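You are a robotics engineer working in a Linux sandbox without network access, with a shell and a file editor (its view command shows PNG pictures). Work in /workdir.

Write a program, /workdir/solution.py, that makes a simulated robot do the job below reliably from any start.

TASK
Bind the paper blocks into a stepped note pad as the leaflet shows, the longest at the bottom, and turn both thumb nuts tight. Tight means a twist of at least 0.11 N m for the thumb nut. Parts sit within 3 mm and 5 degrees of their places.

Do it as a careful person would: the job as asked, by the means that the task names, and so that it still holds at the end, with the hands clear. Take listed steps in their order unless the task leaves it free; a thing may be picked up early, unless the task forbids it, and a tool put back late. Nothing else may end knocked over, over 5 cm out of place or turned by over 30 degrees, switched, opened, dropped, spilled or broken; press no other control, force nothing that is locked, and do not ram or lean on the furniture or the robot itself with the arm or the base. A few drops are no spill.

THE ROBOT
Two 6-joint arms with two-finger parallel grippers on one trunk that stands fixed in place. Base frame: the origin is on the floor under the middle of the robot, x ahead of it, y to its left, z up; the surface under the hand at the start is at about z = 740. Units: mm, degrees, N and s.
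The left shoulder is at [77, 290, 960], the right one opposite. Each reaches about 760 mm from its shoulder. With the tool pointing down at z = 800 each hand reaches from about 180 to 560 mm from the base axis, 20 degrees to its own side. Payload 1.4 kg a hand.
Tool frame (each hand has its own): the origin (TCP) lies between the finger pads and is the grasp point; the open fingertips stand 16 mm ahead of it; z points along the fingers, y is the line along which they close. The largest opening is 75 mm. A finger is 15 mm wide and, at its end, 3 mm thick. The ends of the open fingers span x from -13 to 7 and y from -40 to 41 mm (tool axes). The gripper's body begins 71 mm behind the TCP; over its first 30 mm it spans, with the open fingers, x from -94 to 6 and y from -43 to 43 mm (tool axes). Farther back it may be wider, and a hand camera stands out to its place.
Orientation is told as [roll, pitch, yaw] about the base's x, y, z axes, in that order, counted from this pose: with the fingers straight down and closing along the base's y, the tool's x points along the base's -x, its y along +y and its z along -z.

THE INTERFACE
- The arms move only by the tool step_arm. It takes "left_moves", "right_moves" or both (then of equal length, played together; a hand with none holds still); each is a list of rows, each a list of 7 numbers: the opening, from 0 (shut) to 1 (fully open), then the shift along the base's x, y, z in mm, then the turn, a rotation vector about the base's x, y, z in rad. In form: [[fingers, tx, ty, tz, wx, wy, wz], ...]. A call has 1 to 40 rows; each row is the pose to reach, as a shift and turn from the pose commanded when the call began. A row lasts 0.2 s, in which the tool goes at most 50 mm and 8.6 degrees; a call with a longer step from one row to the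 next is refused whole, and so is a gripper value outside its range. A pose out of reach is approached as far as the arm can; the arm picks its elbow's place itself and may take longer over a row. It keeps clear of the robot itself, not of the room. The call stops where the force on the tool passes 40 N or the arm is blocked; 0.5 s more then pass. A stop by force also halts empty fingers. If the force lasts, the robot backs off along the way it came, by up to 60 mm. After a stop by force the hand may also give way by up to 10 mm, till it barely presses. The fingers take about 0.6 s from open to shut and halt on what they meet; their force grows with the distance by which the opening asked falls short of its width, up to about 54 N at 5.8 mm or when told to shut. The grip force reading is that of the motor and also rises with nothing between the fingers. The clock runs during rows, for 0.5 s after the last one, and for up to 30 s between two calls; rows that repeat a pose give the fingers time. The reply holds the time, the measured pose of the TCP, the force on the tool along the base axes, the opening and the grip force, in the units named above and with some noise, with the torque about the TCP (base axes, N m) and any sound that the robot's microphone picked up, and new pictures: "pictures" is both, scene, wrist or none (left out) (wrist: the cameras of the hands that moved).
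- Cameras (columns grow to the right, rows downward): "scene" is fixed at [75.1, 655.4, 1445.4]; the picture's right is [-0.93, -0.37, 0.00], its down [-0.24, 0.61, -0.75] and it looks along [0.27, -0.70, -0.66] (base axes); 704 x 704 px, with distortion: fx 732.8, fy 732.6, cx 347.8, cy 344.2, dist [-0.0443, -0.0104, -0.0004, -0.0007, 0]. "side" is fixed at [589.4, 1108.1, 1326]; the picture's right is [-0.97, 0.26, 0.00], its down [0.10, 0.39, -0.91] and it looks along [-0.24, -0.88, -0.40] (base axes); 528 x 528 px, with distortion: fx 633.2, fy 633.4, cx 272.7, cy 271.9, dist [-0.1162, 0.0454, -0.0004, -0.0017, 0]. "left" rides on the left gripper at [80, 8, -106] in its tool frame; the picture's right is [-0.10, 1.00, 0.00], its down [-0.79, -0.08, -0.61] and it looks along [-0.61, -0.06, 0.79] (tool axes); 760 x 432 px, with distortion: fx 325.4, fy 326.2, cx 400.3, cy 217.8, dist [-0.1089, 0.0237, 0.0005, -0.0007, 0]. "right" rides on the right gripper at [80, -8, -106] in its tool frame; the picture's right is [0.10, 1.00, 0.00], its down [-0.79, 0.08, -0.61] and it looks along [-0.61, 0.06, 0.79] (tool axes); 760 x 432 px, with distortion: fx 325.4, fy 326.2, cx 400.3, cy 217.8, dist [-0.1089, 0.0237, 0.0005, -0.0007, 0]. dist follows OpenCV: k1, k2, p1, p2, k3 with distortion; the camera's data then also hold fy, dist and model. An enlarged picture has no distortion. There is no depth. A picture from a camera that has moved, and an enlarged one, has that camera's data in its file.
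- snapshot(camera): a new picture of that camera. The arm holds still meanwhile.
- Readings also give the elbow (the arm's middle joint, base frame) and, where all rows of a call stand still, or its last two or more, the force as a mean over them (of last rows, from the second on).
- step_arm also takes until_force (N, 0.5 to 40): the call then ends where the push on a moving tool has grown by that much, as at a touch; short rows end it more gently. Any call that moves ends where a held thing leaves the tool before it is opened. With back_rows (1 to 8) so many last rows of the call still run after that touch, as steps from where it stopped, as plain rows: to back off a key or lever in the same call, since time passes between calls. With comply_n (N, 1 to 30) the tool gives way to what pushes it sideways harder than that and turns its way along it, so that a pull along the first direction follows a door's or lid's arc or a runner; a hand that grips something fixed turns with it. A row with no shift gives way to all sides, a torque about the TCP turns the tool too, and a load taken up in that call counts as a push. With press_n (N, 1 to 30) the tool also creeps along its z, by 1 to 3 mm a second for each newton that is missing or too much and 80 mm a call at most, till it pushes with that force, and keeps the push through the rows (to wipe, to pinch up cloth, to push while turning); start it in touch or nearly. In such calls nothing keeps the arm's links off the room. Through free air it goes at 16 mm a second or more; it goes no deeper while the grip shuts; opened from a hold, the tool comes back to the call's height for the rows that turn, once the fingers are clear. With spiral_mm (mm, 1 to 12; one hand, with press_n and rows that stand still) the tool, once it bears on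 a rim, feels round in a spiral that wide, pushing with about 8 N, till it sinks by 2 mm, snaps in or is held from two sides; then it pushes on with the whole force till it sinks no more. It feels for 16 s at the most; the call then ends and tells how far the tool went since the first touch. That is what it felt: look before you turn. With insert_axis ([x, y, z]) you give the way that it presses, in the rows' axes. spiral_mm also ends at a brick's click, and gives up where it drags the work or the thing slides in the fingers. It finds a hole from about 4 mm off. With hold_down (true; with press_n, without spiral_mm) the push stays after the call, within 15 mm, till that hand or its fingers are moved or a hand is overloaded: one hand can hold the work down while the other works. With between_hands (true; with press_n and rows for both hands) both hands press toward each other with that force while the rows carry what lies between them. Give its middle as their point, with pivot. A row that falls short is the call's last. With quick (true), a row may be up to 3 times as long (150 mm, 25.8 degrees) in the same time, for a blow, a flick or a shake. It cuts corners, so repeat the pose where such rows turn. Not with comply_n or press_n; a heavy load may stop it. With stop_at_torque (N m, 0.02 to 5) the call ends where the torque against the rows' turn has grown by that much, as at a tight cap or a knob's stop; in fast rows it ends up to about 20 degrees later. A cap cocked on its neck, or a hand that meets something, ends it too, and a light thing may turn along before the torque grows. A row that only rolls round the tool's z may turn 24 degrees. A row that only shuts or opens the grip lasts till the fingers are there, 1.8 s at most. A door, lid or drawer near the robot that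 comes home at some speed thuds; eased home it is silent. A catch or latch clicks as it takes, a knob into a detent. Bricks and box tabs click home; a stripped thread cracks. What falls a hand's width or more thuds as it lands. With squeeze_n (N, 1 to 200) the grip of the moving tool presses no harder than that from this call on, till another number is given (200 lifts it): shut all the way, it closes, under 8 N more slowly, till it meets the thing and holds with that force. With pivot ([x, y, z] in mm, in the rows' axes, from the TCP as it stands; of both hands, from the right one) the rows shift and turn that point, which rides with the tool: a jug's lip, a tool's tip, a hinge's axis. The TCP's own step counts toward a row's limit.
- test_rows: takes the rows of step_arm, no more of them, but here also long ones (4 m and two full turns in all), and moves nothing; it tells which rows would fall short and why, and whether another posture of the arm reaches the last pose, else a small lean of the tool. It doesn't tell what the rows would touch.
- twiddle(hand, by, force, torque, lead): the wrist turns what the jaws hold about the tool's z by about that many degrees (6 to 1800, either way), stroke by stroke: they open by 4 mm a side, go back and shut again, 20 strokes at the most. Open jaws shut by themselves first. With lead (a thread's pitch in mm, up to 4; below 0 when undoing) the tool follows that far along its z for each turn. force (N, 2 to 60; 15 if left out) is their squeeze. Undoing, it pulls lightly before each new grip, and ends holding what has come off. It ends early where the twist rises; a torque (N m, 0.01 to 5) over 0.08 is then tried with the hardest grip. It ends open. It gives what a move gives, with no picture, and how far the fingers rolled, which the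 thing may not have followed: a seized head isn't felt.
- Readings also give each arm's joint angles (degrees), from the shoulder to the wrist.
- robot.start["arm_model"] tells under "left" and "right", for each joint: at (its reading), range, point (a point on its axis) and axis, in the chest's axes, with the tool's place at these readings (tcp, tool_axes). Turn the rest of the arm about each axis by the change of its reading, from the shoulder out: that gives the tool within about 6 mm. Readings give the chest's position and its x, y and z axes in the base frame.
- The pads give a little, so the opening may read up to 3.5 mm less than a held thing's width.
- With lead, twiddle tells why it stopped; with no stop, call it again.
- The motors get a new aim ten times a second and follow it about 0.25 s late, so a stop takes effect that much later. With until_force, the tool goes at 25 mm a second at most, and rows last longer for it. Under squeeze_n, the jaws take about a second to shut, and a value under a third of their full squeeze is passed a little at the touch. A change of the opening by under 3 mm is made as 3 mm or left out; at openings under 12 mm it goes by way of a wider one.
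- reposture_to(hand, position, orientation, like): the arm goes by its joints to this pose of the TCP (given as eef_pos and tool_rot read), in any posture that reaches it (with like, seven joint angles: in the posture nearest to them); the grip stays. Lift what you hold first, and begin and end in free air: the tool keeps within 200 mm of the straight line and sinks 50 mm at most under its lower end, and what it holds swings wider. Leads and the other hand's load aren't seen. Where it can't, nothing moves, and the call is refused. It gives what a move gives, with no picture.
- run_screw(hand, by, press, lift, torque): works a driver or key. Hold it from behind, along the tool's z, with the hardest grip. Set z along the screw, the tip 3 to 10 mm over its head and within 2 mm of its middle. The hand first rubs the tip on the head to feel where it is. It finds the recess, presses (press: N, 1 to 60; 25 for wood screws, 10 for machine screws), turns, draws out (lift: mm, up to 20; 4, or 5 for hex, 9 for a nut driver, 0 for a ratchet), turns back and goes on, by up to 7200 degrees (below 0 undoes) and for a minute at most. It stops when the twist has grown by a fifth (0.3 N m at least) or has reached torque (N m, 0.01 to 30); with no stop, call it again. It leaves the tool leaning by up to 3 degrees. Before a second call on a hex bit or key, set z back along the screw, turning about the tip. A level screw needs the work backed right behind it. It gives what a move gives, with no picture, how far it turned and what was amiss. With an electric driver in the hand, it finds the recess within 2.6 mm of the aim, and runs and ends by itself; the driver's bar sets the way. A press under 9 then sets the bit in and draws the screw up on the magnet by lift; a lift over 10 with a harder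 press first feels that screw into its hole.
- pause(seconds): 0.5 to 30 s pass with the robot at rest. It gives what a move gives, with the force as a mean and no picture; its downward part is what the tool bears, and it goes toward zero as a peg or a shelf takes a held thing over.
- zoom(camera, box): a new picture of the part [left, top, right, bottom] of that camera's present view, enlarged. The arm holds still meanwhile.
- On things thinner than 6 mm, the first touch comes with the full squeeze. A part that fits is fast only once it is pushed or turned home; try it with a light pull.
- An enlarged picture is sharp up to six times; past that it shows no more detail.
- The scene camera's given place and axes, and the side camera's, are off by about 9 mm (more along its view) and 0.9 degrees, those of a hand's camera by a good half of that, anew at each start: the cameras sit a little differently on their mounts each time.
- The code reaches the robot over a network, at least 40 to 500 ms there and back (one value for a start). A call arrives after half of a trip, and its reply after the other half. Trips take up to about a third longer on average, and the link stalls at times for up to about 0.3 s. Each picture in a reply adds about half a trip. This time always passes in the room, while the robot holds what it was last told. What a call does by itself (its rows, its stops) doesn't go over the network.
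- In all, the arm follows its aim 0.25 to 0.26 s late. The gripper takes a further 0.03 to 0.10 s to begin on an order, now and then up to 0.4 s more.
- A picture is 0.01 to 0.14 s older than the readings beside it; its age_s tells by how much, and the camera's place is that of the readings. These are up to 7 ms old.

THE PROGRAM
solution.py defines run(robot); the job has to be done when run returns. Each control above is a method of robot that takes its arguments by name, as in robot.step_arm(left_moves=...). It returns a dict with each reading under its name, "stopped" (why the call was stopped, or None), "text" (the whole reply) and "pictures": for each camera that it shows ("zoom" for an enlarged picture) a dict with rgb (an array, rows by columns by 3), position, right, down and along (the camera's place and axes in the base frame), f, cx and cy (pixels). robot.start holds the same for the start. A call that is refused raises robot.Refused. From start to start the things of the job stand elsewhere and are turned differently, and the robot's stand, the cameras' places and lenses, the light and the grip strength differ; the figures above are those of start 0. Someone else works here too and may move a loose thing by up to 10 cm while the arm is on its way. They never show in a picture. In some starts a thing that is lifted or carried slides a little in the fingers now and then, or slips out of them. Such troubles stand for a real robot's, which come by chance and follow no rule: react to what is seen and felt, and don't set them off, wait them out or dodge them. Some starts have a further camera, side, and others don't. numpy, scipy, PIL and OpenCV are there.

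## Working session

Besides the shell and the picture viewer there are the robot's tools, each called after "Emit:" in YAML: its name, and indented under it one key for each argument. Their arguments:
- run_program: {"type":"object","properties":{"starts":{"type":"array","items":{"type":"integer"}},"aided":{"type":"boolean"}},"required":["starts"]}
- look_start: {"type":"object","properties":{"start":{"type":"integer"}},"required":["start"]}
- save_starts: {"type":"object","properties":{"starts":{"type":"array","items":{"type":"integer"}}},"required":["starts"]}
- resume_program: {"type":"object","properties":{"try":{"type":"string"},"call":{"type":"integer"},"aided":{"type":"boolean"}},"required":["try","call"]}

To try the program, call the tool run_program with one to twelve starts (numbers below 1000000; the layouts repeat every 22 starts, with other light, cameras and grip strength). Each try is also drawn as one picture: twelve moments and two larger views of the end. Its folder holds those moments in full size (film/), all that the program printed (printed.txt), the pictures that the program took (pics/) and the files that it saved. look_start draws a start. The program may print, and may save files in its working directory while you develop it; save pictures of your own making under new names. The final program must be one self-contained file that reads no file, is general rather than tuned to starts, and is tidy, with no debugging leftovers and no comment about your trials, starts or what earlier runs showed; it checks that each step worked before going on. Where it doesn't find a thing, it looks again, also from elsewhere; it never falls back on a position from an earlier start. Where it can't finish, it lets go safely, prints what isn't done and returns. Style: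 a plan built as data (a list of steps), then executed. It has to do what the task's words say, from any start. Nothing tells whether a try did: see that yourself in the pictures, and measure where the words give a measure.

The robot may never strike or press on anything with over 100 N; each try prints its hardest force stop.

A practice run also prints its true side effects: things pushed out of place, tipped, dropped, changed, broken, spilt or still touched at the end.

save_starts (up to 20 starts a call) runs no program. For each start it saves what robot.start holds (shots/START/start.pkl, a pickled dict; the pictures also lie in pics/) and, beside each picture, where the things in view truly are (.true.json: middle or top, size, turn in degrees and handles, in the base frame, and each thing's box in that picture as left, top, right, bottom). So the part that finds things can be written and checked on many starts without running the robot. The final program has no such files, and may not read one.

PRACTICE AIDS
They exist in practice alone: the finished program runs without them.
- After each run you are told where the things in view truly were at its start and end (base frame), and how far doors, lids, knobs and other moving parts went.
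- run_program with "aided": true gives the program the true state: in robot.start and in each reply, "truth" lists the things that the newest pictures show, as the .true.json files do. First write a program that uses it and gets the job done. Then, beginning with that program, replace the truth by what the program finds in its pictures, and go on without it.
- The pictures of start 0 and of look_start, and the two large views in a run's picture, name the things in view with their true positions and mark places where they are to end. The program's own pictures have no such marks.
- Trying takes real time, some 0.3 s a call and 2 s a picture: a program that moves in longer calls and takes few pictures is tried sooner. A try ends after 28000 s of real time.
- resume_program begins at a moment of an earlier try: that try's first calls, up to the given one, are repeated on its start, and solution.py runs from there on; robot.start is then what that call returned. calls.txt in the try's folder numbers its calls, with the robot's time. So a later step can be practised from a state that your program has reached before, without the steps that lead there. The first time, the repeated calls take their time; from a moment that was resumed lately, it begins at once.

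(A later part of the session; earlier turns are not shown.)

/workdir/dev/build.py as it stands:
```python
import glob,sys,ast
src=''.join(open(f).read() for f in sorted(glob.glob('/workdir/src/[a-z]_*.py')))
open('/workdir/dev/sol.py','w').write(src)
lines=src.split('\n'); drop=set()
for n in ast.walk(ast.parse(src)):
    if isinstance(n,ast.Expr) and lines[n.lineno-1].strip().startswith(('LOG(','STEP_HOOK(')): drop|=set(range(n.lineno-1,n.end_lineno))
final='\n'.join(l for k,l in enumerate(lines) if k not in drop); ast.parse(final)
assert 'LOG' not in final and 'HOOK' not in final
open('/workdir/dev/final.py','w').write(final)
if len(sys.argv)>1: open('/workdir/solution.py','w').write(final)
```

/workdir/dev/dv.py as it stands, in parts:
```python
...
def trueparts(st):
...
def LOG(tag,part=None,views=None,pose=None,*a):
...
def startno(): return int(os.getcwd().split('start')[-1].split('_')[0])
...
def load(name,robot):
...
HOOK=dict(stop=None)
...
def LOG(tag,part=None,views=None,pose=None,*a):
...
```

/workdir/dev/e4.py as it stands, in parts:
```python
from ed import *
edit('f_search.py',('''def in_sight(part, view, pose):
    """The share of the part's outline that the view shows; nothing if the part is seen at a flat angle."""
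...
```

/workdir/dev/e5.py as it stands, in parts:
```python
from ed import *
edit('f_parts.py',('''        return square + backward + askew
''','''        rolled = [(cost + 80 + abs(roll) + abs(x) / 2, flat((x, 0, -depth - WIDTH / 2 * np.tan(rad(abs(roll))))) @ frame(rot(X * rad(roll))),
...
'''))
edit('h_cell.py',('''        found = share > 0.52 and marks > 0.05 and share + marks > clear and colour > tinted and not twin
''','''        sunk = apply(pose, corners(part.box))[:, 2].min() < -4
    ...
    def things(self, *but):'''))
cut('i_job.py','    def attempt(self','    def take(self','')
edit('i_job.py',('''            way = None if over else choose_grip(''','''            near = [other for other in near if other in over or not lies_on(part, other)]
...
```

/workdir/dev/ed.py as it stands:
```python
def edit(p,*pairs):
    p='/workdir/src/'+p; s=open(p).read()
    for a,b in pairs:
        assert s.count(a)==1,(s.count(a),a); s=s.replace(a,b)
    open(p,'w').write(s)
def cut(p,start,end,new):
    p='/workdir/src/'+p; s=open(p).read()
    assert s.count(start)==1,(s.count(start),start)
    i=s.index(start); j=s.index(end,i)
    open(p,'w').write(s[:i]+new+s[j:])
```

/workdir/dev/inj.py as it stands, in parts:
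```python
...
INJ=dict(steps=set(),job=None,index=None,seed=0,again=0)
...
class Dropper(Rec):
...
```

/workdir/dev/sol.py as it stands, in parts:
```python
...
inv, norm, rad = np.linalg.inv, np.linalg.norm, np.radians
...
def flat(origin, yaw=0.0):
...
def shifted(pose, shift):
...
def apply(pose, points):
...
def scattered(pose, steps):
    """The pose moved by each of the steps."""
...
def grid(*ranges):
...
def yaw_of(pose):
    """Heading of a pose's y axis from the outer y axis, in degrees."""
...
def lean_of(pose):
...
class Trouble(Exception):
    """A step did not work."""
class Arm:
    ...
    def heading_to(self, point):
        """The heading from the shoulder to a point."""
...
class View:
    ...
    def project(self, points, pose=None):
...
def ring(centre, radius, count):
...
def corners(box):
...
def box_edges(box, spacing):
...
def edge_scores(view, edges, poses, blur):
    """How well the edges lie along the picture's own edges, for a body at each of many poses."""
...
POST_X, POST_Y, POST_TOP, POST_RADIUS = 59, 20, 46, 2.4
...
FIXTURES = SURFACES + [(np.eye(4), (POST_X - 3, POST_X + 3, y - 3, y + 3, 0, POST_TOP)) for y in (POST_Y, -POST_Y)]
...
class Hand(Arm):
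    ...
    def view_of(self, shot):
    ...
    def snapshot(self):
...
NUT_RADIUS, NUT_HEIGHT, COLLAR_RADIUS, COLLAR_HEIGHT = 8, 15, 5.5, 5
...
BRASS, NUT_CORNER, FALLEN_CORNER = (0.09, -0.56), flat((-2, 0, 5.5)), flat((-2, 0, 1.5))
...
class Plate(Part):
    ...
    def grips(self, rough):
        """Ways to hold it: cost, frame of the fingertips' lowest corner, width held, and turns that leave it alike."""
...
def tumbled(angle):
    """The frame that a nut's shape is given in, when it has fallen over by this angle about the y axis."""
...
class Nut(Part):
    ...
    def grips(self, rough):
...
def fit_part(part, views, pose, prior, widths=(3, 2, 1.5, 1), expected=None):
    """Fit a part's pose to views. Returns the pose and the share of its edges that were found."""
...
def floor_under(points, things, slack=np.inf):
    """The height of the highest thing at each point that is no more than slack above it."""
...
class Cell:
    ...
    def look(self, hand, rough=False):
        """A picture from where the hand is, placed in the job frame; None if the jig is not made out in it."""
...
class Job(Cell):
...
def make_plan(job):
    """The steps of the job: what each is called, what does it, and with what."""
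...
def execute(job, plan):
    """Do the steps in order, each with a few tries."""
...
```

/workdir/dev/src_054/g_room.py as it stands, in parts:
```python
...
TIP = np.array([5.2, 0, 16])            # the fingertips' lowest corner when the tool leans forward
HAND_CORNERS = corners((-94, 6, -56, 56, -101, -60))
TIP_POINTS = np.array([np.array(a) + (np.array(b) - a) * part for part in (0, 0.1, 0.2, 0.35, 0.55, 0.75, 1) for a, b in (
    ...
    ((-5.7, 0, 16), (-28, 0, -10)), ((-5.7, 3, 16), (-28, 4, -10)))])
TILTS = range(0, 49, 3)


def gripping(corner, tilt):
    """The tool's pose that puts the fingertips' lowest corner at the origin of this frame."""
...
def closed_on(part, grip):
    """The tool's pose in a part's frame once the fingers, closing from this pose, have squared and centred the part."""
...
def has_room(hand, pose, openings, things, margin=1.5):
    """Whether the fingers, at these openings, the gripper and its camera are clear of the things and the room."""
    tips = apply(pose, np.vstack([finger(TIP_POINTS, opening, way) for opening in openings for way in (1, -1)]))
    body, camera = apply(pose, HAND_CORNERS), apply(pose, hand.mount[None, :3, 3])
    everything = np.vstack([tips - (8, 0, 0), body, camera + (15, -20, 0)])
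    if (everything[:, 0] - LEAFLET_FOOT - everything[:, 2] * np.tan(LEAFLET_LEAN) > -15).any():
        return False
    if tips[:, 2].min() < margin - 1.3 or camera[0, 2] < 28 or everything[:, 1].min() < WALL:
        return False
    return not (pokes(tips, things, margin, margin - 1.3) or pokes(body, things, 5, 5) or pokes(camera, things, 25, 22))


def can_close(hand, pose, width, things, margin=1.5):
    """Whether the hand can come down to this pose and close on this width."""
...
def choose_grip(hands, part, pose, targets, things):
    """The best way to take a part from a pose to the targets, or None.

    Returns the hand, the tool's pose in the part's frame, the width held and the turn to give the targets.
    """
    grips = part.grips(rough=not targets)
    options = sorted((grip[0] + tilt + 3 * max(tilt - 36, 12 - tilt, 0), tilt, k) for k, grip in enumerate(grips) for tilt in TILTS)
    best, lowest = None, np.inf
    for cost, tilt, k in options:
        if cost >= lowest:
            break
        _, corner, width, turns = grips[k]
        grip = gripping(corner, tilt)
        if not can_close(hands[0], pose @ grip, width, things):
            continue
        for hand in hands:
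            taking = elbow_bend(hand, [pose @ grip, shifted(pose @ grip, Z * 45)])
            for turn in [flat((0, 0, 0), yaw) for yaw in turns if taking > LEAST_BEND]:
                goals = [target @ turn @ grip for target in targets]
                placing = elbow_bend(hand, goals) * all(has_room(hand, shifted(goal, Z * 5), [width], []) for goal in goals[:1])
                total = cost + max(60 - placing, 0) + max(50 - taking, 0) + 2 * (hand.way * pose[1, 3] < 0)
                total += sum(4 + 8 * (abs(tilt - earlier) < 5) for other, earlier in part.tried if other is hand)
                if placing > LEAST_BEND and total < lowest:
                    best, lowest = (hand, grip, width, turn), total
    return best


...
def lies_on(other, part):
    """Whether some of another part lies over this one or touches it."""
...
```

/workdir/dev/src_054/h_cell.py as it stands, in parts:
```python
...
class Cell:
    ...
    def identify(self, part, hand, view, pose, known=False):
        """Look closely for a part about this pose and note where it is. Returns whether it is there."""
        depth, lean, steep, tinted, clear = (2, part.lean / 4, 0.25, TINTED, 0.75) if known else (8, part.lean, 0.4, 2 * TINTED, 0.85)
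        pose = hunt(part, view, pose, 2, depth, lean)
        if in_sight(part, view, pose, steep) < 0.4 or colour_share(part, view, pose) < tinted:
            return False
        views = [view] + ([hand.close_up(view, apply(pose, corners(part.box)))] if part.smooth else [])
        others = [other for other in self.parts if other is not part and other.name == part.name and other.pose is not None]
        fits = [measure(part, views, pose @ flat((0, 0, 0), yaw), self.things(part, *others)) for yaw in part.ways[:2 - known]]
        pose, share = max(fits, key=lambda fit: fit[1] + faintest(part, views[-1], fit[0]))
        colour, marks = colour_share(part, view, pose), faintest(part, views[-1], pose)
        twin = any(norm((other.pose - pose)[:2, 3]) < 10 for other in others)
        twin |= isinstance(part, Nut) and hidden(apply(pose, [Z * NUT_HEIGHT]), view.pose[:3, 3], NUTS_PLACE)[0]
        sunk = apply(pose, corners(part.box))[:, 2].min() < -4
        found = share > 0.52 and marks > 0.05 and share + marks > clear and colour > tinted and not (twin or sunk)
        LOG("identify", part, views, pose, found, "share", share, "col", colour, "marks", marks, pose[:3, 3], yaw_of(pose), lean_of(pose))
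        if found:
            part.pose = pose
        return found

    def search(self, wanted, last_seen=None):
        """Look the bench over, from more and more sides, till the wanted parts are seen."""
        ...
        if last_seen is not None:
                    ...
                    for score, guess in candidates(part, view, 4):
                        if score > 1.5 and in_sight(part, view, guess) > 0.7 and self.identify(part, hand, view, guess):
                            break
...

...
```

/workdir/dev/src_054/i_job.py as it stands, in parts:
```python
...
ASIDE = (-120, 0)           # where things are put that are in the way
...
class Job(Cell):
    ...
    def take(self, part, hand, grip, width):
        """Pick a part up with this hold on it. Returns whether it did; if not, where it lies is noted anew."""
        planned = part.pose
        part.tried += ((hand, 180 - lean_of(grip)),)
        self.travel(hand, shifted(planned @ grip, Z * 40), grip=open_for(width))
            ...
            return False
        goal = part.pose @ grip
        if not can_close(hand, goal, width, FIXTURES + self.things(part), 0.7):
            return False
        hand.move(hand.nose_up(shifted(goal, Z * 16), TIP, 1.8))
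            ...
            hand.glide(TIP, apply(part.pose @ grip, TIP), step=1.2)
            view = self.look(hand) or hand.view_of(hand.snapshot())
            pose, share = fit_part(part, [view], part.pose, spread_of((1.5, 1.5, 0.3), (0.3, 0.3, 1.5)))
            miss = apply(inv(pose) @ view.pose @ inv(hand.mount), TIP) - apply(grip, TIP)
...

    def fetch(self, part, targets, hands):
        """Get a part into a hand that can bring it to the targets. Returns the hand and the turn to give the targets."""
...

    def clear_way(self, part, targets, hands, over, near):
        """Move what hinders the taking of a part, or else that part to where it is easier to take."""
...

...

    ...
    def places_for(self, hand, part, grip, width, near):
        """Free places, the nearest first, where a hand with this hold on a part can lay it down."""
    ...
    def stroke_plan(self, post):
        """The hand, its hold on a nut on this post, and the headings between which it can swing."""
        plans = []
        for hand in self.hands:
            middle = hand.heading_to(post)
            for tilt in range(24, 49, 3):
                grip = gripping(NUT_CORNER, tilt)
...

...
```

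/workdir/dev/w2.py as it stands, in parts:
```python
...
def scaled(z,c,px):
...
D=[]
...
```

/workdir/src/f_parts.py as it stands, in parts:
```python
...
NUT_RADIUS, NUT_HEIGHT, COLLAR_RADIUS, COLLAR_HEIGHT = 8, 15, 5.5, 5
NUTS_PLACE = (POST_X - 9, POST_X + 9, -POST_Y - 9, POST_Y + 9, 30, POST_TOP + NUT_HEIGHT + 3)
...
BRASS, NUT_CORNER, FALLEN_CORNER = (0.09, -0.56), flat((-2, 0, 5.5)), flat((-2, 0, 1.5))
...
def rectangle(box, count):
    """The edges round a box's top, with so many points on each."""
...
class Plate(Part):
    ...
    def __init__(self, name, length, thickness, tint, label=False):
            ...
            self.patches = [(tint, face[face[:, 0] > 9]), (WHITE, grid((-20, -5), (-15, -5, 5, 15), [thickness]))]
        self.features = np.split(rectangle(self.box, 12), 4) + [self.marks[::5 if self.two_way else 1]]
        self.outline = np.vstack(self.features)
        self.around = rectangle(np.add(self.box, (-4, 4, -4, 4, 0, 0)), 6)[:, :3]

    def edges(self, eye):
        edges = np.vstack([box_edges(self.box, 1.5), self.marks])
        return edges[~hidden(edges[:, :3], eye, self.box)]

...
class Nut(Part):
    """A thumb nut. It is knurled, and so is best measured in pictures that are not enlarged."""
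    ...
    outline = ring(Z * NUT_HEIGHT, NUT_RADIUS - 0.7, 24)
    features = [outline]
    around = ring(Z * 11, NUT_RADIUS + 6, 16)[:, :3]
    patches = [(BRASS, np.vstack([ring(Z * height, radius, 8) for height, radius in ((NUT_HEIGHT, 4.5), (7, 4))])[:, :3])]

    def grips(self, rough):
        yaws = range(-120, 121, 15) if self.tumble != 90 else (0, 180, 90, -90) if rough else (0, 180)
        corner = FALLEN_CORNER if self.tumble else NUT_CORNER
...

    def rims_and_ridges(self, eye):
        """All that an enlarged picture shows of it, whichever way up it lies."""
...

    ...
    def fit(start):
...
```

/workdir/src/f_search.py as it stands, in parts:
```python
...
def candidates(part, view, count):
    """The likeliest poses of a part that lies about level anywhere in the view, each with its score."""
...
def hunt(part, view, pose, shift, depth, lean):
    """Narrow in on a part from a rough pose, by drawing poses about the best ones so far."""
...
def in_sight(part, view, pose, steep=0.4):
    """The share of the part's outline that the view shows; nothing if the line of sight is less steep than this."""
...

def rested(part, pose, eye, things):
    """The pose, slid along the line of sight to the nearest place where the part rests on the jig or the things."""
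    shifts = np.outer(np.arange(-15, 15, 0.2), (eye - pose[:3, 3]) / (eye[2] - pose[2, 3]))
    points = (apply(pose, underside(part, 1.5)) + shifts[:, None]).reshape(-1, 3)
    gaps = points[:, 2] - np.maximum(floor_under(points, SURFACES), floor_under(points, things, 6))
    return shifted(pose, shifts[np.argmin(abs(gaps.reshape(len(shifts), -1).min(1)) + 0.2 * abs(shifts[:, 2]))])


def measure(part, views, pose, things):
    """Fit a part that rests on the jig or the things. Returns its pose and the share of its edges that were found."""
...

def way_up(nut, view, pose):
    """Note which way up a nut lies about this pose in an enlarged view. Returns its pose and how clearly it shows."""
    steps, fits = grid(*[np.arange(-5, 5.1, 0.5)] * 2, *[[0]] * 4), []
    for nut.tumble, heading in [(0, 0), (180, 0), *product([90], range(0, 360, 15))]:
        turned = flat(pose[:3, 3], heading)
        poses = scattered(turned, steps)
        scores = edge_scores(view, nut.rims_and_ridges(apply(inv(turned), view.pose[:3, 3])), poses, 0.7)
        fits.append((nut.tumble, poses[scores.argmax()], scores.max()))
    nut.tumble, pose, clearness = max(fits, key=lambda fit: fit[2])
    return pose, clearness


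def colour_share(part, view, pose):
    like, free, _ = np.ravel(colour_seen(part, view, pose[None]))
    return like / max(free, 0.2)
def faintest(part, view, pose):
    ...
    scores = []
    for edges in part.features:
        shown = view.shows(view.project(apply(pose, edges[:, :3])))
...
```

```bash
cd /workdir/dev; cat > /tmp/e.py <<'E'
import sys; sys.path.insert(0,'/workdir/dev')
from ed import *
edit('f_parts.py',
('''        self.features = np.split(rectangle(self.box, 12), 4) + [self.marks[::5 if self.two_way else 1]]
        self.outline = np.vstack(self.features)
''','''        self.outline = np.vstack([rectangle(self.box, 12), self.marks[::5 if self.two_way else 1]])
'''),
('''    def edges(self, eye):
        edges = np.vstack([box_edges(self.box, 1.5), self.marks])
''','''    def features(self, eye):
        """Its four sides and its marks."""
        return np.split(self.outline, (12, 24, 36, 48))

    def edges(self, eye):
        edges = np.vstack([box_edges(self.box, 1.5), self.marks])
'''),
('''    features = [outline]
''',''),
('''    def edges(self, eye):
        def near_side''','''    def features(self, eye):
        return [self.rims_and_ridges(eye) if self.tumble else self.outline]

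    def edges(self, eye):
        def near_side'''),
('''        self.around = rectangle(''','''        self.close_range = corners(self.box)
        self.around = rectangle('''),
('''    around = ring(Z * 11''','''    close_range = corners((-50, 50, -50, 50, 0, NUT_HEIGHT))
    around = ring(Z * 11'''))
cut('f_search.py','def way_up','def colour_share','''def way_up(nut, view, pose):
    """Note which way up a nut lies about this pose, from an enlarged view. Returns its pose."""
    steps, fits = grid(*[np.arange(-9, 9.1, 0.6)] * 2, *[[0]] * 4), []
    for nut.tumble, heading in [(0, 0), (180, 0), *product([90], range(0, 360, 15))]:
        turned = flat(pose[:3, 3], heading)
        poses = scattered(turned, steps)
        scores = edge_scores(view, nut.rims_and_ridges(apply(inv(turned), view.pose[:3, 3])), poses, 0.8)
        fits.append((nut.tumble, poses[scores.argmax()], scores.max()))
    nut.tumble, pose, _ = max(fits, key=lambda fit: fit[2])
    LOG("   way up", None, None, None, *["%d/%.0f:%.2f" % (f[0], yaw_of(f[1]), f[2]) for f in sorted(fits, key=lambda fit: -fit[2])[:4]])
    return pose


''')
edit('f_search.py',
('''def rested(part, pose, eye, things):
    """The pose, slid along the line of sight to the nearest place where the part rests on the jig or the things."""
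    shifts = np.outer(np.arange(-15, 15, 0.2),''','''def rested(part, pose, eye, things, rise=0):
    """The pose, slid along the line of sight to where the part rests on the jig or the things, as near this rise as can be."""
    shifts = np.outer(np.arange(-15, 15 + rise, 0.2),'''),
('0.2 * abs(shifts[:, 2]))','0.2 * abs(shifts[:, 2] - rise))'),
('for edges in part.features:','for edges in part.features(apply(inv(pose), view.pose[:3, 3])):'))
edit('h_cell.py',
('''        pose = hunt(part, view, pose, 2, depth, lean)
        if in_sight(part, view, pose, steep) < 0.4 or colour_share(part, view, pose) < tinted:
            return False
        views = [view] + ([hand.close_up(view, apply(pose, corners(part.box)))] if part.smooth else [])
        others = [other for other in self.parts if other is not part and other.name == part.name and other.pose is not None]
        fits = [measure(part, views, pose @ flat((0, 0, 0), yaw), self.things(part, *others)) for yaw in part.ways[:2 - known]]
''','''        others = [other for other in self.parts if other is not part and other.name == part.name and other.pose is not None]
        eye, things = view.pose[:3, 3], self.things(part, *others)
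        pose = rested(part, pose, eye, things, 0 if known else 35) if part.shaken else hunt(part, view, pose, 2, depth, lean)
        if in_sight(part, view, pose, steep) < 0.4 or colour_share(part, view, pose) < tinted:
            return False
        views = [view] + ([hand.close_up(view, apply(pose, part.close_range))] if part.smooth or part.shaken else [])
        if part.shaken:
            pose = way_up(part, views[-1], pose)
        fits = [measure(part, views, pose @ flat((0, 0, 0), yaw), things) for yaw in part.ways[:2 - known]]
'''),
('view.pose[:3, 3], NUTS_PLACE)[0]','eye, NUTS_PLACE)[0]'),
('if score > 1.5 and in_sight(part, view, guess) > 0.7 and self.identify(part, hand, view, guess):',
 '''likely = score > (1.2 if part.shaken else 1.5) and in_sight(part, view, guess) > 0.7
                        if likely and self.identify(part, hand, view, guess):'''),
('yaw_of(pose), lean_of(pose))','yaw_of(pose), lean_of(pose), part.tumble)'))
E
python3 /tmp/e.py; python3 build.py; cat > w5.py <<'E'
from w2 import *
L=[]
sol.LOG=lambda *a:L.append(a)
class H:
    def close_up(s,v,pts):
        k=np.clip(((np.ptp(v.project(pts),axis=0)+24)/(760,432)).max(),1/6,1); s.px=v.focal[0]/k/norm(v.pose[:3,3]-pts.mean(0))
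        return scaled(s.z,s.c,s.px)
for run,n,v,z,c,t in D[int(sys.argv[1])::2]:
    job=Job.__new__(Job); nut=Nut(); nut.shaken=True; h=H(); h.z,h.c=z,c
    job.parts=trueparts(int(run.split('start')[1]))+[nut]
    if not run.startswith('057'):
        lv=8
        for p in job.parts[:-1]: p.pose=flat(np.array([POST_X,0,lv])-p.holes); lv+=p.thickness
    cs=candidates(nut,v,4)
    ok=[(k,s,g) for k,(s,g) in enumerate(cs) if norm(v.project(apply(g,Z*8))-v.project(c+Z*8))<20]
    if not ok: print(run,n,t['tilt'],'NO CAND'); continue
    k,s,g=ok[0]; L.clear(); f=job.identify(nut,h,v,g); 
    if not L: print(run,n,'early out'); continue
    a=L[-1]
    print(run[4:],n,t['tilt'],'c%d %.1f px %.1f'%(k,s,h.px),*L[0][4:7],'|',int(f),'sh %.2f col %.2f mk %.2f'%(a[6],a[8],a[10]),(a[3][:3,3]-c).round(1),'' if abs(nut.tumble-t['tilt'])<20 else 'BAD')
E
(OMP_NUM_THREADS=1 python3 w5.py 0 > /tmp/a.txt &  OMP_NUM_THREADS=1 python3 w5.py 1 > /tmp/b.txt; wait); cat /tmp/a.txt /tmp/b.txt | sort
```

```text
start0 23 11 c0 1.9 px 3.2 0/-0:0.46 90/-90:0.39 90/105:0.28 | 1 sh 0.66 col 0.80 mk 0.45 [-1.1  0.   2.5] 
start0 24 11 c0 1.7 px 3.0 0/-0:0.42 90/-120:0.33 90/-105:0.29 | 1 sh 0.64 col 0.85 mk 0.44 [-1.   0.   2.5] 
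start0 25 11 c0 2.1 px 3.8 0/-0:0.41 180/-0:0.29 90/-90:0.27 | 1 sh 0.61 col 0.93 mk 0.40 [-2.5 -0.5  2.5] 
start0 26 85 c1 1.4 px 3.2 90/180:0.41 90/-165:0.31 90/-0:0.28 | 1 sh 0.68 col 0.74 mk 0.38 [-0.2 -0.2 -0.6] 
start0 27 85 c0 1.4 px 3.1 90/180:0.39 180/-0:0.33 0/-0:0.32 | 1 sh 0.64 col 0.56 mk 0.38 [-0.4 -0.3 -0.6] 
start0 28 85 c0 1.5 px 3.0 90/180:0.41 90/-165:0.33 90/-90:0.31 | 1 sh 0.65 col 0.79 mk 0.40 [-0.3 -0.  -0.6] 
start1 28 90 c0 1.7 px 3.3 90/180:0.55 90/-165:0.45 90/-0:0.35 | 1 sh 0.77 col 0.73 mk 0.53 [ 0.8  0.4 -0.5] 
start1 29 90 c1 1.5 px 3.3 90/180:0.55 90/-165:0.45 90/-0:0.35 | 1 sh 0.78 col 0.71 mk 0.54 [ 0.7  0.5 -0.5] 
start1 30 90 c2 1.3 px 2.9 90/180:0.57 90/-165:0.47 90/15:0.38 | 1 sh 0.80 col 0.59 mk 0.53 [ 0.7  0.3 -0.5] 
start1 31 85 c1 1.5 px 3.2 90/-135:0.47 90/-150:0.41 90/45:0.35 | 1 sh 0.74 col 0.80 mk 0.44 [-0.2  0.7 -0.4] 
start1 32 85 c0 1.7 px 3.4 90/-135:0.40 90/-150:0.34 90/45:0.28 | 1 sh 0.75 col 0.67 mk 0.40 [ 0.   0.2 -0.5] 
start1 33 85 c0 1.6 px 3.4 90/-135:0.51 90/-150:0.36 90/45:0.33 | 1 sh 0.69 col 0.70 mk 0.45 [-0.2  0.3 -0.4] 
start11 33 90 c0 1.3 px 3.0 90/-135:0.41 90/-120:0.39 90/60:0.33 | 1 sh 0.73 col 0.65 mk 0.43 [ 0.7  0.2 -0.5] 
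start11 34 90 c0 1.5 px 3.4 90/-135:0.48 90/-120:0.44 90/60:0.31 | 1 sh 0.71 col 0.74 mk 0.46 [ 0.7  0.5 -0.5] 
start11 35 90 c1 1.3 px 2.9 90/-120:0.44 90/-135:0.43 90/60:0.42 | 1 sh 0.71 col 0.61 mk 0.43 [-0.1  0.7 -0.5] 
start11 36 90 c0 2.0 px 3.2 90/165:0.58 90/-15:0.36 90/-105:0.35 | 1 sh 0.76 col 0.86 mk 0.47 [-0.1  0.3  0.4] 
start11 37 90 c0 2.0 px 3.3 90/165:0.55 90/-15:0.40 90/-105:0.38 | 1 sh 0.72 col 0.93 mk 0.51 [-0.1  0.1  0.3] 
start11 38 90 c0 1.9 px 3.0 90/165:0.62 90/180:0.36 90/150:0.36 | 1 sh 0.74 col 0.94 mk 0.55 [-0.2  0.1  0.4] 
start12 28 90 c0 1.9 px 3.5 90/180:0.52 90/165:0.50 90/-0:0.34 | 1 sh 0.73 col 0.64 mk 0.54 [ 0.4 -0.1 -0.4] 
start12 29 90 c0 1.9 px 3.2 90/180:0.51 90/165:0.47 90/-0:0.34 | 1 sh 0.73 col 0.86 mk 0.54 [ 0.1 -0.  -0.5] 
start12 30 90 c0 1.8 px 2.8 90/165:0.47 90/180:0.47 90/-15:0.35 | 1 sh 0.73 col 0.83 mk 0.48 [ 0.  -0.  -0.5] 
start12 31 90 c0 1.7 px 3.1 90/-105:0.46 90/75:0.44 90/90:0.41 | 1 sh 0.64 col 0.64 mk 0.50 [-0.2  0.1  0.4] 
start12 32 90 c0 1.5 px 3.3 90/-105:0.44 90/-90:0.39 90/75:0.32 | 1 sh 0.69 col 0.62 mk 0.45 [ 0.6 -0.2  0.3] 
start12 33 90 c0 1.5 px 2.8 90/-105:0.48 90/-90:0.44 90/75:0.33 | 1 sh 0.77 col 0.53 mk 0.49 [ 0.3 -0.3  0.4] 
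start13 27 0 c0 1.9 px 2.9 0/-0:0.62 180/-0:0.32 90/120:0.30 | 1 sh 0.69 col 0.98 mk 0.56 [-0.2 -0.   0.5] 
start13 28 0 c0 2.0 px 3.4 0/-0:0.53 180/-0:0.28 90/-105:0.26 | 1 sh 0.64 col 0.98 mk 0.44 [-0.1 -0.4  0.6] 
start13 29 0 c0 2.1 px 3.5 0/-0:0.57 180/-0:0.31 90/-0:0.26 | 1 sh 0.70 col 0.85 mk 0.46 [-0.1 -0.1  0.5] 
start13 30 90 c1 1.7 px 3.4 90/165:0.58 90/180:0.37 90/-15:0.35 | 1 sh 0.70 col 0.73 mk 0.53 [ 1.  -0.1 -0.9] 
start13 31 90 c1 1.4 px 3.4 90/165:0.51 90/-15:0.37 90/-0:0.29 | 1 sh 0.67 col 0.84 mk 0.44 [ 0.7 -0.1 -0.8] 
start13 32 90 c1 1.3 px 3.6 90/165:0.62 90/180:0.41 90/-15:0.38 | 1 sh 0.71 col 0.60 mk 0.57 [ 0.8 -0.1 -0.8] 
start177 10 90 c0 1.9 px 2.7 90/-90:0.55 90/90:0.38 90/-75:0.37 | 1 sh 0.73 col 0.62 mk 0.48 [-0.4  0.3  0.5] 
start177 8 90 c0 1.9 px 3.2 90/-90:0.48 90/90:0.45 90/105:0.38 | 1 sh 0.70 col 0.91 mk 0.47 [-0.6  0.4  0.3] 
start177 9 90 c0 1.7 px 3.4 90/-90:0.54 90/90:0.52 90/105:0.42 | 1 sh 0.74 col 0.68 mk 0.52 [-0.8  0.5  0.4] 
start179 10 180 c0 2.0 px 2.6 180/-0:0.67 0/-0:0.55 90/-75:0.31 | 1 sh 0.80 col 0.85 mk 0.56 [-0.5  0.2  1.3] 
start179 5 0 c0 1.9 px 3.2 0/-0:0.38 90/105:0.26 90/-90:0.25 | 1 sh 0.69 col 0.95 mk 0.27 [0.8 0.3 0.5] 
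start179 6 0 c0 1.8 px 3.4 0/-0:0.37 90/105:0.23 90/-90:0.23 | 1 sh 0.73 col 0.97 mk 0.29 [0.7 0.3 0.5] 
start179 7 0 c0 1.7 px 2.6 0/-0:0.46 180/-0:0.23 90/150:0.22 | 1 sh 0.77 col 0.97 mk 0.44 [0.7 0.2 0.5] 
start179 8 180 c0 2.1 px 3.1 180/-0:0.64 0/-0:0.44 90/-105:0.30 | 1 sh 0.79 col 0.83 mk 0.52 [-0.4  0.6  1.5] 
start179 9 180 c0 2.1 px 3.3 180/-0:0.59 0/-0:0.46 90/-105:0.29 | 1 sh 0.77 col 0.82 mk 0.51 [-0.5  0.4  1.4] 
start2 41 90 c1 1.5 px 3.4 90/-135:0.57 90/-150:0.37 90/45:0.37 | 1 sh 0.73 col 0.72 mk 0.49 [ 0.8  0.  -0.5] 
start2 42 90 c0 1.9 px 3.3 90/-135:0.50 90/-120:0.34 90/45:0.34 | 1 sh 0.70 col 0.72 mk 0.47 [ 0.6 -0.2 -0.5] 
start2 43 90 c1 1.6 px 4.1 90/-135:0.55 90/-150:0.38 90/45:0.35 | 1 sh 0.75 col 0.69 mk 0.51 [ 0.7 -0.1 -0.4] 
start2 44 90 c0 1.8 px 3.2 90/-165:0.49 90/180:0.38 90/90:0.34 | 1 sh 0.75 col 0.81 mk 0.48 [ 0.6 -0.2  0.4] 
start2 45 90 c0 1.6 px 3.4 90/-165:0.56 90/180:0.39 90/15:0.33 | 1 sh 0.68 col 0.93 mk 0.49 [0.5 0.1 0.3] 
start2 46 90 c0 1.7 px 3.0 90/-165:0.54 90/180:0.42 90/15:0.37 | 1 sh 0.80 col 0.73 mk 0.50 [ 0.3 -0.1  0.4] 
start4 23 180 c1 1.6 px 3.3 180/-0:0.53 0/-0:0.47 90/-0:0.26 | 1 sh 0.67 col 0.79 mk 0.48 [1.  0.6 0.5] 
start4 24 180 c2 1.4 px 3.4 180/-0:0.48 0/-0:0.37 90/-15:0.26 | 1 sh 0.65 col 0.83 mk 0.46 [0.8 0.5 0.6] 
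start4 25 180 c0 1.6 px 2.8 180/-0:0.59 0/-0:0.45 90/75:0.29 | 1 sh 0.73 col 0.79 mk 0.47 [0.7 0.2 0.5] 
start4 26 90 c0 1.7 px 3.0 90/180:0.49 90/165:0.35 90/-0:0.34 | 1 sh 0.67 col 0.74 mk 0.47 [ 0.1 -0.   0.3] 
start4 27 90 c0 1.7 px 3.3 90/180:0.54 90/165:0.43 90/-0:0.35 | 1 sh 0.67 col 0.80 mk 0.52 [-0.1 -0.   0.4] 
start4 28 90 c1 1.4 px 3.5 90/180:0.53 90/165:0.42 90/-0:0.34 | 1 sh 0.71 col 0.78 mk 0.56 [-0.3 -0.1  0.4] 
start5 25 90 c0 1.7 px 2.9 90/150:0.38 90/135:0.37 0/-0:0.31 | 1 sh 0.71 col 0.77 mk 0.42 [-0.3  0.8  0.3] 
start5 26 90 c1 1.6 px 3.3 90/150:0.44 90/135:0.42 90/-30:0.36 | 1 sh 0.72 col 0.71 mk 0.48 [-0.4  0.5  0.3] 
start5 27 90 c1 1.5 px 3.5 90/150:0.55 90/135:0.49 90/-30:0.37 | 1 sh 0.74 col 0.62 mk 0.54 [-0.8  0.4  0.5] 
start5 28 90 c0 2.2 px 3.3 90/-15:0.48 90/-30:0.39 0/-0:0.33 | 1 sh 0.67 col 0.90 mk 0.48 [0.5 0.8 0.3] 
start5 29 90 c0 2.0 px 3.4 90/-15:0.50 90/-30:0.42 0/-0:0.34 | 1 sh 0.69 col 0.75 mk 0.51 [0.6 0.8 0.4] 
start5 30 90 c0 1.8 px 3.6 90/-15:0.49 90/-30:0.40 90/165:0.30 | 1 sh 0.69 col 0.73 mk 0.48 [0.4 0.6 0.3] 
start6 23 180 c0 2.0 px 3.4 180/-0:0.60 0/-0:0.46 90/-105:0.30 | 1 sh 0.68 col 0.66 mk 0.55 [ 0.2 -0.   1.4] 
start6 24 180 c1 1.7 px 3.1 180/-0:0.59 0/-0:0.44 90/-90:0.32 | 1 sh 0.71 col 0.60 mk 0.52 [ 0.1 -0.4  1.5] 
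start6 25 180 c0 1.7 px 2.8 180/-0:0.61 0/-0:0.51 90/-120:0.30 | 1 sh 0.71 col 0.69 mk 0.52 [-0.1 -0.2  1.4] 
start6 26 90 c0 1.8 px 3.2 90/-165:0.56 90/15:0.39 90/180:0.38 | 1 sh 0.66 col 0.82 mk 0.52 [-0.1  0.3  0.3] 
start6 27 90 c1 1.8 px 3.1 90/-165:0.57 180/-0:0.33 90/15:0.30 | 1 sh 0.67 col 0.64 mk 0.48 [-0.1  0.1  0.4] 
start6 28 90 c1 1.6 px 2.9 90/-165:0.63 90/15:0.39 90/180:0.35 | 1 sh 0.71 col 0.77 mk 0.51 [-0.2  0.1  0.4] 
start7 28 90 c1 1.5 px 3.1 90/90:0.39 90/105:0.31 90/180:0.30 | 1 sh 0.72 col 0.69 mk 0.43 [ 0.7  0.8 -0.5] 
start7 29 90 c1 1.6 px 3.1 90/90:0.45 90/-90:0.34 0/-0:0.31 | 1 sh 0.79 col 0.55 mk 0.43 [ 0.4  0.8 -0.4] 
start7 30 90 c2 1.2 px 3.5 90/-90:0.30 90/90:0.27 90/-105:0.23 | 0 sh 0.49 col 0.37 mk 0.25 [-8.2 -3.8 12.5] 
start7 31 0 c0 1.9 px 3.1 0/-0:0.46 180/-0:0.25 90/120:0.24 | 1 sh 0.70 col 0.94 mk 0.41 [0.4 0.7 0.6] 
start7 32 0 c0 2.2 px 3.5 0/-0:0.44 180/-0:0.23 90/180:0.21 | 1 sh 0.79 col 0.91 mk 0.35 [0.4 0.9 0.5] 
start7 33 0 c0 1.9 px 2.8 0/-0:0.44 90/75:0.25 180/-0:0.24 | 1 sh 0.78 col 0.80 mk 0.39 [0.3 0.6 0.6] 
start8 24 0 c0 1.8 px 3.3 0/-0:0.48 180/-0:0.29 90/45:0.22 | 1 sh 0.76 col 0.95 mk 0.43 [0.7 0.9 0.4] 
start8 25 0 c0 1.9 px 3.4 0/-0:0.44 180/-0:0.25 90/-90:0.18 | 1 sh 0.73 col 0.89 mk 0.30 [0.6 0.9 0.6] 
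start8 26 0 c0 2.2 px 3.4 0/-0:0.46 180/-0:0.27 90/-105:0.22 | 1 sh 0.77 col 0.92 mk 0.35 [0.5 0.6 0.5] 
start8 27 135 c2 1.4 px 3.1 180/-0:0.33 0/-0:0.33 90/90:0.26 | 0 sh 0.55 col 0.46 mk 0.28 [-4.3 -0.2 -3.5] BAD
start8 28 135 c1 1.6 px 3.1 0/-0:0.33 180/-0:0.23 90/75:0.23 | 1 sh 0.60 col 0.61 mk 0.31 [-1.3 -0.1 -3.6] BAD
start8 29 135 c2 1.4 px 2.9 180/-0:0.31 0/-0:0.26 90/-60:0.22 | 0 sh 0.47 col 0.64 mk 0.25 [-11.    2.1   9.4] BAD
start9 24 90 c0 1.7 px 3.2 90/135:0.47 90/120:0.42 90/-45:0.38 | 1 sh 0.69 col 0.62 mk 0.49 [ 0.5  1.1 -0.5] 
start9 25 90 c0 1.9 px 3.2 90/120:0.39 90/135:0.38 90/-90:0.36 | 1 sh 0.73 col 0.73 mk 0.45 [-0.3  0.6 -0.4] 
start9 26 90 c0 1.7 px 2.8 90/120:0.43 90/135:0.41 90/-60:0.37 | 1 sh 0.72 col 0.63 mk 0.44 [-0.4  0.6 -0.5] 
start9 27 90 c1 1.3 px 2.8 90/90:0.48 90/-90:0.31 90/75:0.30 | 1 sh 0.67 col 0.80 mk 0.43 [ 0.2 -0.5 -0.6] 
start9 28 90 c0 1.7 px 3.1 90/90:0.47 90/-90:0.33 90/75:0.27 | 1 sh 0.71 col 0.70 mk 0.42 [ 0.2 -0.6 -0.5] 
start9 29 90 c0 1.7 px 3.2 90/90:0.48 90/-90:0.32 90/105:0.29 | 1 sh 0.75 col 0.61 mk 0.41 [ 0.2 -0.1 -0.5] 
```

```bash
cd /workdir/dev; cat > /tmp/e.py <<'E'
import sys; sys.path.insert(0,'/workdir/dev')
from ed import *
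edit('g_room.py',
('HAND_CORNERS = corners((-94, 6, -56, 56, -101, -60))','HAND_POINTS = grid((-94, 6), np.linspace(-56, 56, 5), (-101, -60))'),
('apply(pose, HAND_CORNERS)','apply(pose, HAND_POINTS)'),
('TILTS = range(0, 49, 3)\n','TILTS = range(0, 49, 3)\nRIGHTING_TILT, RIGHTING_TURN = 45, 75       # a fallen nut is taken at this tilt, and the hand then tips back by this much\n'),
('''    grips = part.grips(rough=not targets)
''','''    grips, tilts = part.grips(rough=not targets), [RIGHTING_TILT] if targets and part.tumble else TILTS
'''),
('for k, grip in enumerate(grips) for tilt in TILTS)','for k, grip in enumerate(grips) for tilt in tilts)'))
edit('i_job.py',
('''        planned = part.pose
''','''        planned, tumble = part.pose, part.tumble
'''),
('''        goal = part.pose @ grip
        if not can_close(hand, goal, width, FIXTURES + self.things(part), 0.7):
''','''        goal, alike = part.pose @ grip, part.tumble == tumble and abs(yaw_of(inv(planned) @ part.pose)) < 25
        if not (alike and can_close(hand, goal, width, FIXTURES + self.things(part), 0.7)):
'''),
('''        view = self.look(hand) or hand.view_of(hand.snapshot())
        fits = [fit_part(nut''','''        view, nut.tumble = self.look(hand) or hand.view_of(hand.snapshot()), 0
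        fits = [fit_part(nut'''),
('''        for hand in self.hands:
            part = hand.part
            if part and not part.mounted:''','''        for nut in self.nuts:
            nut.shaken = True
        for hand in self.hands:
            part = hand.part
            if part and not part.mounted:'''))
cut('i_job.py','    def fetch(self','    def clear_way','''    def reach_for(self, part, targets, hands):
        """Take a part so that it can be brought to the targets, or else make way for that.

        Returns the hand and the turn to give the targets, or None while the part is not in the hand.
        """
        near = [other for other in self.parts if other is not part and not other.mounted and other.pose is not None
                and norm((other.pose - part.pose)[:2, 3]) < 150]
        over = [other for other in near if lies_on(other, part) and other.pose[2, 3] > part.pose[2, 3] - 8]
        near = [other for other in near if other in over + self.nuts or not lies_on(part, other)]
        way = None if over else choose_grip(hands, part, part.pose, targets, FIXTURES + self.things(part))
        if way is None and not self.clear_way(part, targets, hands, over, near):
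            self.search(near + [part], part.pose[:3, 3])
            raise Trouble(f"there is no way to take the {part.name}")
        return (way[0], way[3]) if way and self.take(part, *way[:3]) else None

    def fetch(self, part, targets, hands):
        """Get a part into a hand that can bring it to the targets. Returns the hand and the turn to give the targets."""
        for _ in range(8):
            if part.pose is None:
                self.search([part], self.last_seen)
            taken = self.right(part) if part.tumble else self.reach_for(part, targets, hands)
            if taken:
                return taken
        raise Trouble(f"the {part.name} cannot be picked up")

    def right(self, nut):
        """Work toward standing a fallen nut up: give it most of a quarter turn and let it rock through the rest."""
        tipped = tumbled(nut.tumble - RIGHTING_TURN) @ inv(tumbled(nut.tumble))
        for hand in sorted(self.hands, key=lambda hand: abs(hand.heading_to(nut.pose[:3, 3]))):
            for place in self.places_for(hand, nut, tipped @ gripping(FALLEN_CORNER, RIGHTING_TILT), 2 * NUT_RADIUS, ASIDE):
                LOG("right", nut, None, None, hand.name, nut.tumble, place[:3, 3], yaw_of(place))
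                taken = self.reach_for(nut, [place @ tipped], [hand])
                if taken:
                    self.put_down(hand, place @ tipped @ taken[1])
                    self.search([nut], place[:3, 3])
                return
        raise Trouble("there is no room to stand the thumb nut up")

''')
E
python3 /tmp/e.py; python3 build.py; cat > w6.py <<'E'
from dv import *
L=[]
sol.LOG=lambda *a:None
class Done(Exception): pass
class Sim(Job):
    def take(s,part,hand,grip,width):
        hand.part,hand.hold,hand.width=part,inv(closed_on(part,grip)),width; L.append('%s t%.0f h%.0f'%(hand.name[0],180-lean_of(grip),yaw_of(part.pose@grip))); part.pose=None; return True
    def put_down(s,hand,place):
        part=hand.part; hand.part=None
        if lean_of(place)>5:
            own=place@tumbled(part.tumble); ax=own[:3,2]; ln=lean_of(own)
            part.tumble=0 if ln<30 else 180 if ln>150 else 90
            c=apply(own,Z*7.5); fl=floor_under(c[None]*(1,1,0),FIXTURES)[0]
            place=flat((c[0],c[1],fl),np.degrees(np.arctan2(-ax[1],-ax[0])) if part.tumble==90 else 0); L.append('FLIP>%d'%part.tumble)
        L.append('(%.0f,%.0f,%.0f)'%(*place[:2,3],yaw_of(place))); part.pose=place
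    def search(s,*a): pass
for st in map(int,sys.argv[1:]):
    job=load('/workdir/runs/053_start%d/job12.pkl'%st,None); job.__class__=Sim; rng=np.random.default_rng(st)
    print(st,inv(job.hands[0].to_job)[:3,3],yaw_of(inv(job.hands[0].to_job)))
    nut=job.nuts[0]; post=np.array([POST_X,POST_Y,job.level]); hand,_,ends=job.stroke_plan(post); first,last=np.mean(ends)+12,np.mean(ends)-25
    for k in range(8):
        while 1:
            p=flat((rng.uniform(-170,90),rng.uniform(-130,130),0),rng.uniform(-180,180)); th=FIXTURES+job.things(nut)
            h=floor_under(apply(p,ring(np.zeros(3),8,12)[:,:3]),th)
            if np.ptp(h)<0.2: break
        nut.tumble=90 if k%4 else 180; nut.pose=shifted(p,Z*h[0]) if nut.tumble==90 else flat(p[:3,3]+Z*h[0]); L.clear(); t=time.time()
        s0='%d (%.0f,%.0f,%.0f,%.0f)'%(nut.tumble,*nut.pose[:3,3],yaw_of(nut.pose))
        try: job.fetch(nut,[flat(post,first),flat(post,last),flat(post+Z*20,first)],[hand]); res='ok'
        except Trouble as e: res='FAIL '+str(e)
        hand.part=None; print('  ',s0,res,'%.0fs'%(time.time()-t),' '.join(L),flush=True)
E
(OMP_NUM_THREADS=1 timeout 550 python3 w6.py 177 179 > /tmp/a.txt 2>&1 &  OMP_NUM_THREADS=1 timeout 550 python3 w6.py 180 186 > /tmp/b.txt 2>&1; wait); cat /tmp/a.txt /tmp/b.txt
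```

```text
177 [485.  10. 740.] -0.0
   180 (-44,-48,1,-0) ok 5s r t45 h30 FLIP>90 (-120,0,-60) l t45 h-60 FLIP>0 (-120,40,-0) l t30 h-0
   90 (-30,83,4,-119) ok 5s l t45 h-119 FLIP>0 (-120,-0,-0) l t30 h-0
   90 (35,106,4,-126) FAIL there is no way to take the thumb nut 0s 
   90 (-4,-125,4,-21) ok 5s r t12 h-21 (-120,0,-0) l t45 h-0 FLIP>0 (-120,40,-0) l t30 h-0
   180 (-142,-44,1,-0) ok 4s r t45 h-0 FLIP>90 (-120,0,-60) l t45 h-60 FLIP>0 (-120,40,-0) l t30 h-0
   90 (-50,-54,1,11) ok 4s r t12 h-79 (-120,0,30) l t45 h30 FLIP>0 (-120,40,-0) l t30 h-0
   90 (20,-6,34,-139) ok 4s l t45 h41 FLIP>180 (-120,-0,-0) l t45 h-0 FLIP>90 (-120,40,30) l t45 h30 FLIP>0 (-120,-0,-0) l t30 h-0
   90 (-88,51,1,170) ok 4s l t12 h-100 (-120,0,-30) l t45 h-30 FLIP>0 (-120,40,-0) l t30 h-0
179 [ 462.6  -309.13  740.  ] -44.0
   180 (-13,-128,4,-0) ok 56s r t45 h-0 FLIP>90 (-140,0,-0) r t45 h-0 FLIP>0 (-140,40,-0) r t12 h-0
   90 (51,-113,4,83) ok 57s r t12 h-7 (-120,0,60) r t45 h60 FLIP>0 (-160,0,-0) r t12 h-0
   90 (14,-1,34,176) ok 59s r t45 h-4 FLIP>180 (-140,0,-0) r t45 h-0 FLIP>90 (-140,40,-0) r t45 h-0 FLIP>0 (-140,0,-0) r t12 h-0
   90 (-138,47,1,66) ok 18s r t45 h66 FLIP>0 (-140,0,-0) r t12 h-0
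   180 (-154,85,1,-0) ok 35s r t45 h-0 FLIP>90 (-140,0,-0) r t45 h-0 FLIP>0 (-140,40,-0) r t12 h-0
   90 (-148,-22,1,74) ok 17s r t45 h74 FLIP>0 (-140,20,-0) r t12 h-0
   90 (-5,86,4,-54) ok 35s r t15 h36 (-120,0,-0) r t45 h-0 FLIP>0 (-160,0,-0) r t12 h-0
   90 (-168,107,1,-147) ok 91s r t45 h33 FLIP>180 (-140,0,-0) r t45 h-0 FLIP>90 (-140,40,-0) r t45 h-0 FLIP>0 (-140,0,-0) r t12 h-0
180 [535.  55. 740.] -0.0
   180 (-116,-84,4,-0) ok 7s r t12 h-0 (-120,0,-0) l t45 h-0 FLIP>90 (-120,40,30) l t45 h30 FLIP>0 (-120,-0,-0) l t36 h-0
   90 (-118,25,1,-63) ok 5s l t45 h-63 FLIP>0 (-120,-20,-0) l t36 h-0
   90 (-63,80,4,121) FAIL there is no way to take the thumb nut 0s 
   90 (-107,-83,4,17) ok 5s r t45 h17 FLIP>0 (-120,0,-0) l t36 h-0
   180 (39,-127,4,-0) ok 6s r t45 h-0 FLIP>90 (-120,0,-60) l t45 h-60 FLIP>0 (-120,40,-0) l t36 h-0
   90 (44,121,4,85) ok 6s l t21 h-5 (-120,0,-0) l t45 h-0 FLIP>0 (-120,40,-0) l t36 h-0
   90 (-121,-28,1,74) ok 4s l t45 h-106 FLIP>180 (-120,20,-0) l t45 h-0 FLIP>90 (-120,-20,60) l t45 h60 FLIP>0 (-120,20,-0) l t36 h-0
   90 (-160,-72,1,170) ok 4s r t45 h-10 FLIP>180 (-120,0,-0) l t45 h-0 FLIP>90 (-120,40,30) l t45 h30 FLIP>0 (-120,-0,-0) l t36 h-0
186 [540.  20. 740.] -0.0
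   180 (-103,2,1,-0) ok 5s l t45 h-0 FLIP>90 (-160,0,30) l t45 h30 FLIP>0 (-120,-0,-0) l t36 h-0
   90 (59,96,4,145) FAIL there is no way to take the thumb nut 0s 
   90 (-97,1,1,-138) ok 5s l t18 h-48 (-140,0,-30) l t45 h-30 FLIP>0 (-140,40,-0) l t36 h-0
   90 (28,-2,34,-63) ok 5s l t45 h-63 FLIP>0 (-120,-0,-0) l t36 h-0
   180 (63,53,1,-0) ok 6s l t39 h-75 (-120,0,-0) l t45 h-0 FLIP>90 (-160,0,30) l t45 h30 FLIP>0 (-120,-0,-0) l t36 h-0
   90 (-118,6,1,-10) ok 4s l t45 h-10 FLIP>0 (-160,0,-0) l t36 h-0
   90 (59,101,4,-74) ok 5s l t33 h16 (-120,0,-30) l t45 h-30 FLIP>0 (-160,0,-0) l t36 h-0
   90 (65,-56,1,173) ok 6s r t42 h83 (-120,-40,30) r t45 h30 FLIP>0 (-120,0,-0) l t36 h-0
```

```bash
cd /workdir/dev; cat > /tmp/e.py <<'E'
import sys; sys.path.insert(0,'/workdir/dev')
from ed import *
cut('f_parts.py','        yaws = range(-120, 121, 15) if self','    def rims_and_ridges','''        ways = [(yaw, lift) for yaw in ((0, 180) if self.tumble == 90 else range(-120, 121, 15)) for lift in (0, 5)[:1 + rough]]
        if rough and self.tumble == 90:
            ways += product((90, -90), (0, 5, 9))           # by its two ends
        corner = FALLEN_CORNER if self.tumble else NUT_CORNER
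        return [(abs(yaw) / 15 + 5 * lift, flat(Z * lift, yaw) @ corner, 2 * NUT_RADIUS, (-yaw,)) for yaw, lift in ways]

''')
E
python3 /tmp/e.py; python3 build.py; cat > nr.py <<'E'
import sys; sys.path.insert(0,'/workdir/dev')
from inj import *
def run(robot):
    st=startno(); rb=Dropper(robot); job=load(glob.glob('/workdir/runs/053_start%d'%st)[0]+'/job12.pkl',rb)
    INJ.update(job=job,seed=SEED,steps={12,13}); HOOK.update(first=12,stop=14,most=5)
    try: execute(job,make_plan(job)[12:])
    except Stop: pass
SEED=1
E
cp nr.py ../solution.py
```

```text
(no output)
```

Emit:
resume_program:
  try: "053_start177"
  call: 380

```text
start 177: the program ran to its end; ended at 621 s after 36 calls; force stops 0; side effects: none; picture: runs/058_start177/film.png
truly, at the start (base frame, mm): purple paper block middle [522.0, 113.0, 755.0], turned -89.0 degrees; blue paper block middle [526.0, -175.0, 755.0], turned -91.0 degrees; teal paper block middle [530.0, -95.0, 755.0], turned -89.0 degrees; green paper block middle [534.0, 196.0, 755.0], turned -91.0 degrees; yellow paper block middle [538.0, -259.0, 755.0], turned -89.0 degrees; orange paper block middle [385.0, 115.0, 755.0], turned -91.0 degrees; red paper block middle [389.0, -176.0, 755.0], turned -89.0 degrees; pink paper block middle [551.0, 287.0, 755.0], turned -91.0 degrees; front cover middle [397.0, 196.0, 755.0], turned -89.0 degrees; binding bar middle [361.0, -16.0, 742.0], turned -143.0 degrees; thumb nut middle [315.0, 48.0, 747.0], turned -88.0 degrees; thumb nut middle [301.0, -56.0, 747.0], turned -61.0 degrees; back board middle [493.0, 10.0, 763.0], turned -90.0 degrees; green tape roll middle [455.0, 400.0, 747.0], turned -90.0 degrees; leaflet middle [691.0, 10.0,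 873.0], turned -90.0 degrees; blue tape roll middle [390.0, 475.0, 747.0], turned -90.0 degrees
truly, at the end (base frame, mm): purple paper block middle [496.0, 9.0, 749.0], turned -90.0 degrees; blue paper block middle [499.0, 9.0, 752.0], turned -90.0 degrees; teal paper block middle [503.0, 9.0, 755.0], turned -90.0 degrees; green paper block middle [508.0, 10.0, 758.0], turned -90.0 degrees; yellow paper block middle [512.0, 10.0, 761.0], turned -90.0 degrees; orange paper block middle [516.0, 9.0, 764.0], turned -90.0 degrees; red paper block middle [519.0, 10.0, 767.0], turned -90.0 degrees; pink paper block middle [524.0, 9.0, 770.0], turned -90.0 degrees; front cover middle [528.0, 9.0, 773.0], turned -90.0 degrees; binding bar middle [552.0, 9.0, 776.0], turned 90.0 degrees; thumb nut middle [444.0, 52.0, 748.0], turned 42.0 degrees; thumb nut middle [301.0, -56.0, 747.0], turned -61.0 degrees
could not screw the left thumb nut down: the thumb nut slipped out of the left hand
could not screw the left thumb nut down: there is no way to take the thumb nut
could not screw the left thumb nut down: there is no way to take the thumb nut
could not screw the left thumb nut down: there is no way to take the thumb nut
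not done: screw the left thumb nut down; screw the right thumb nut down; tighten the right thumb nut; tighten the left thumb nut; take the hands clear
```

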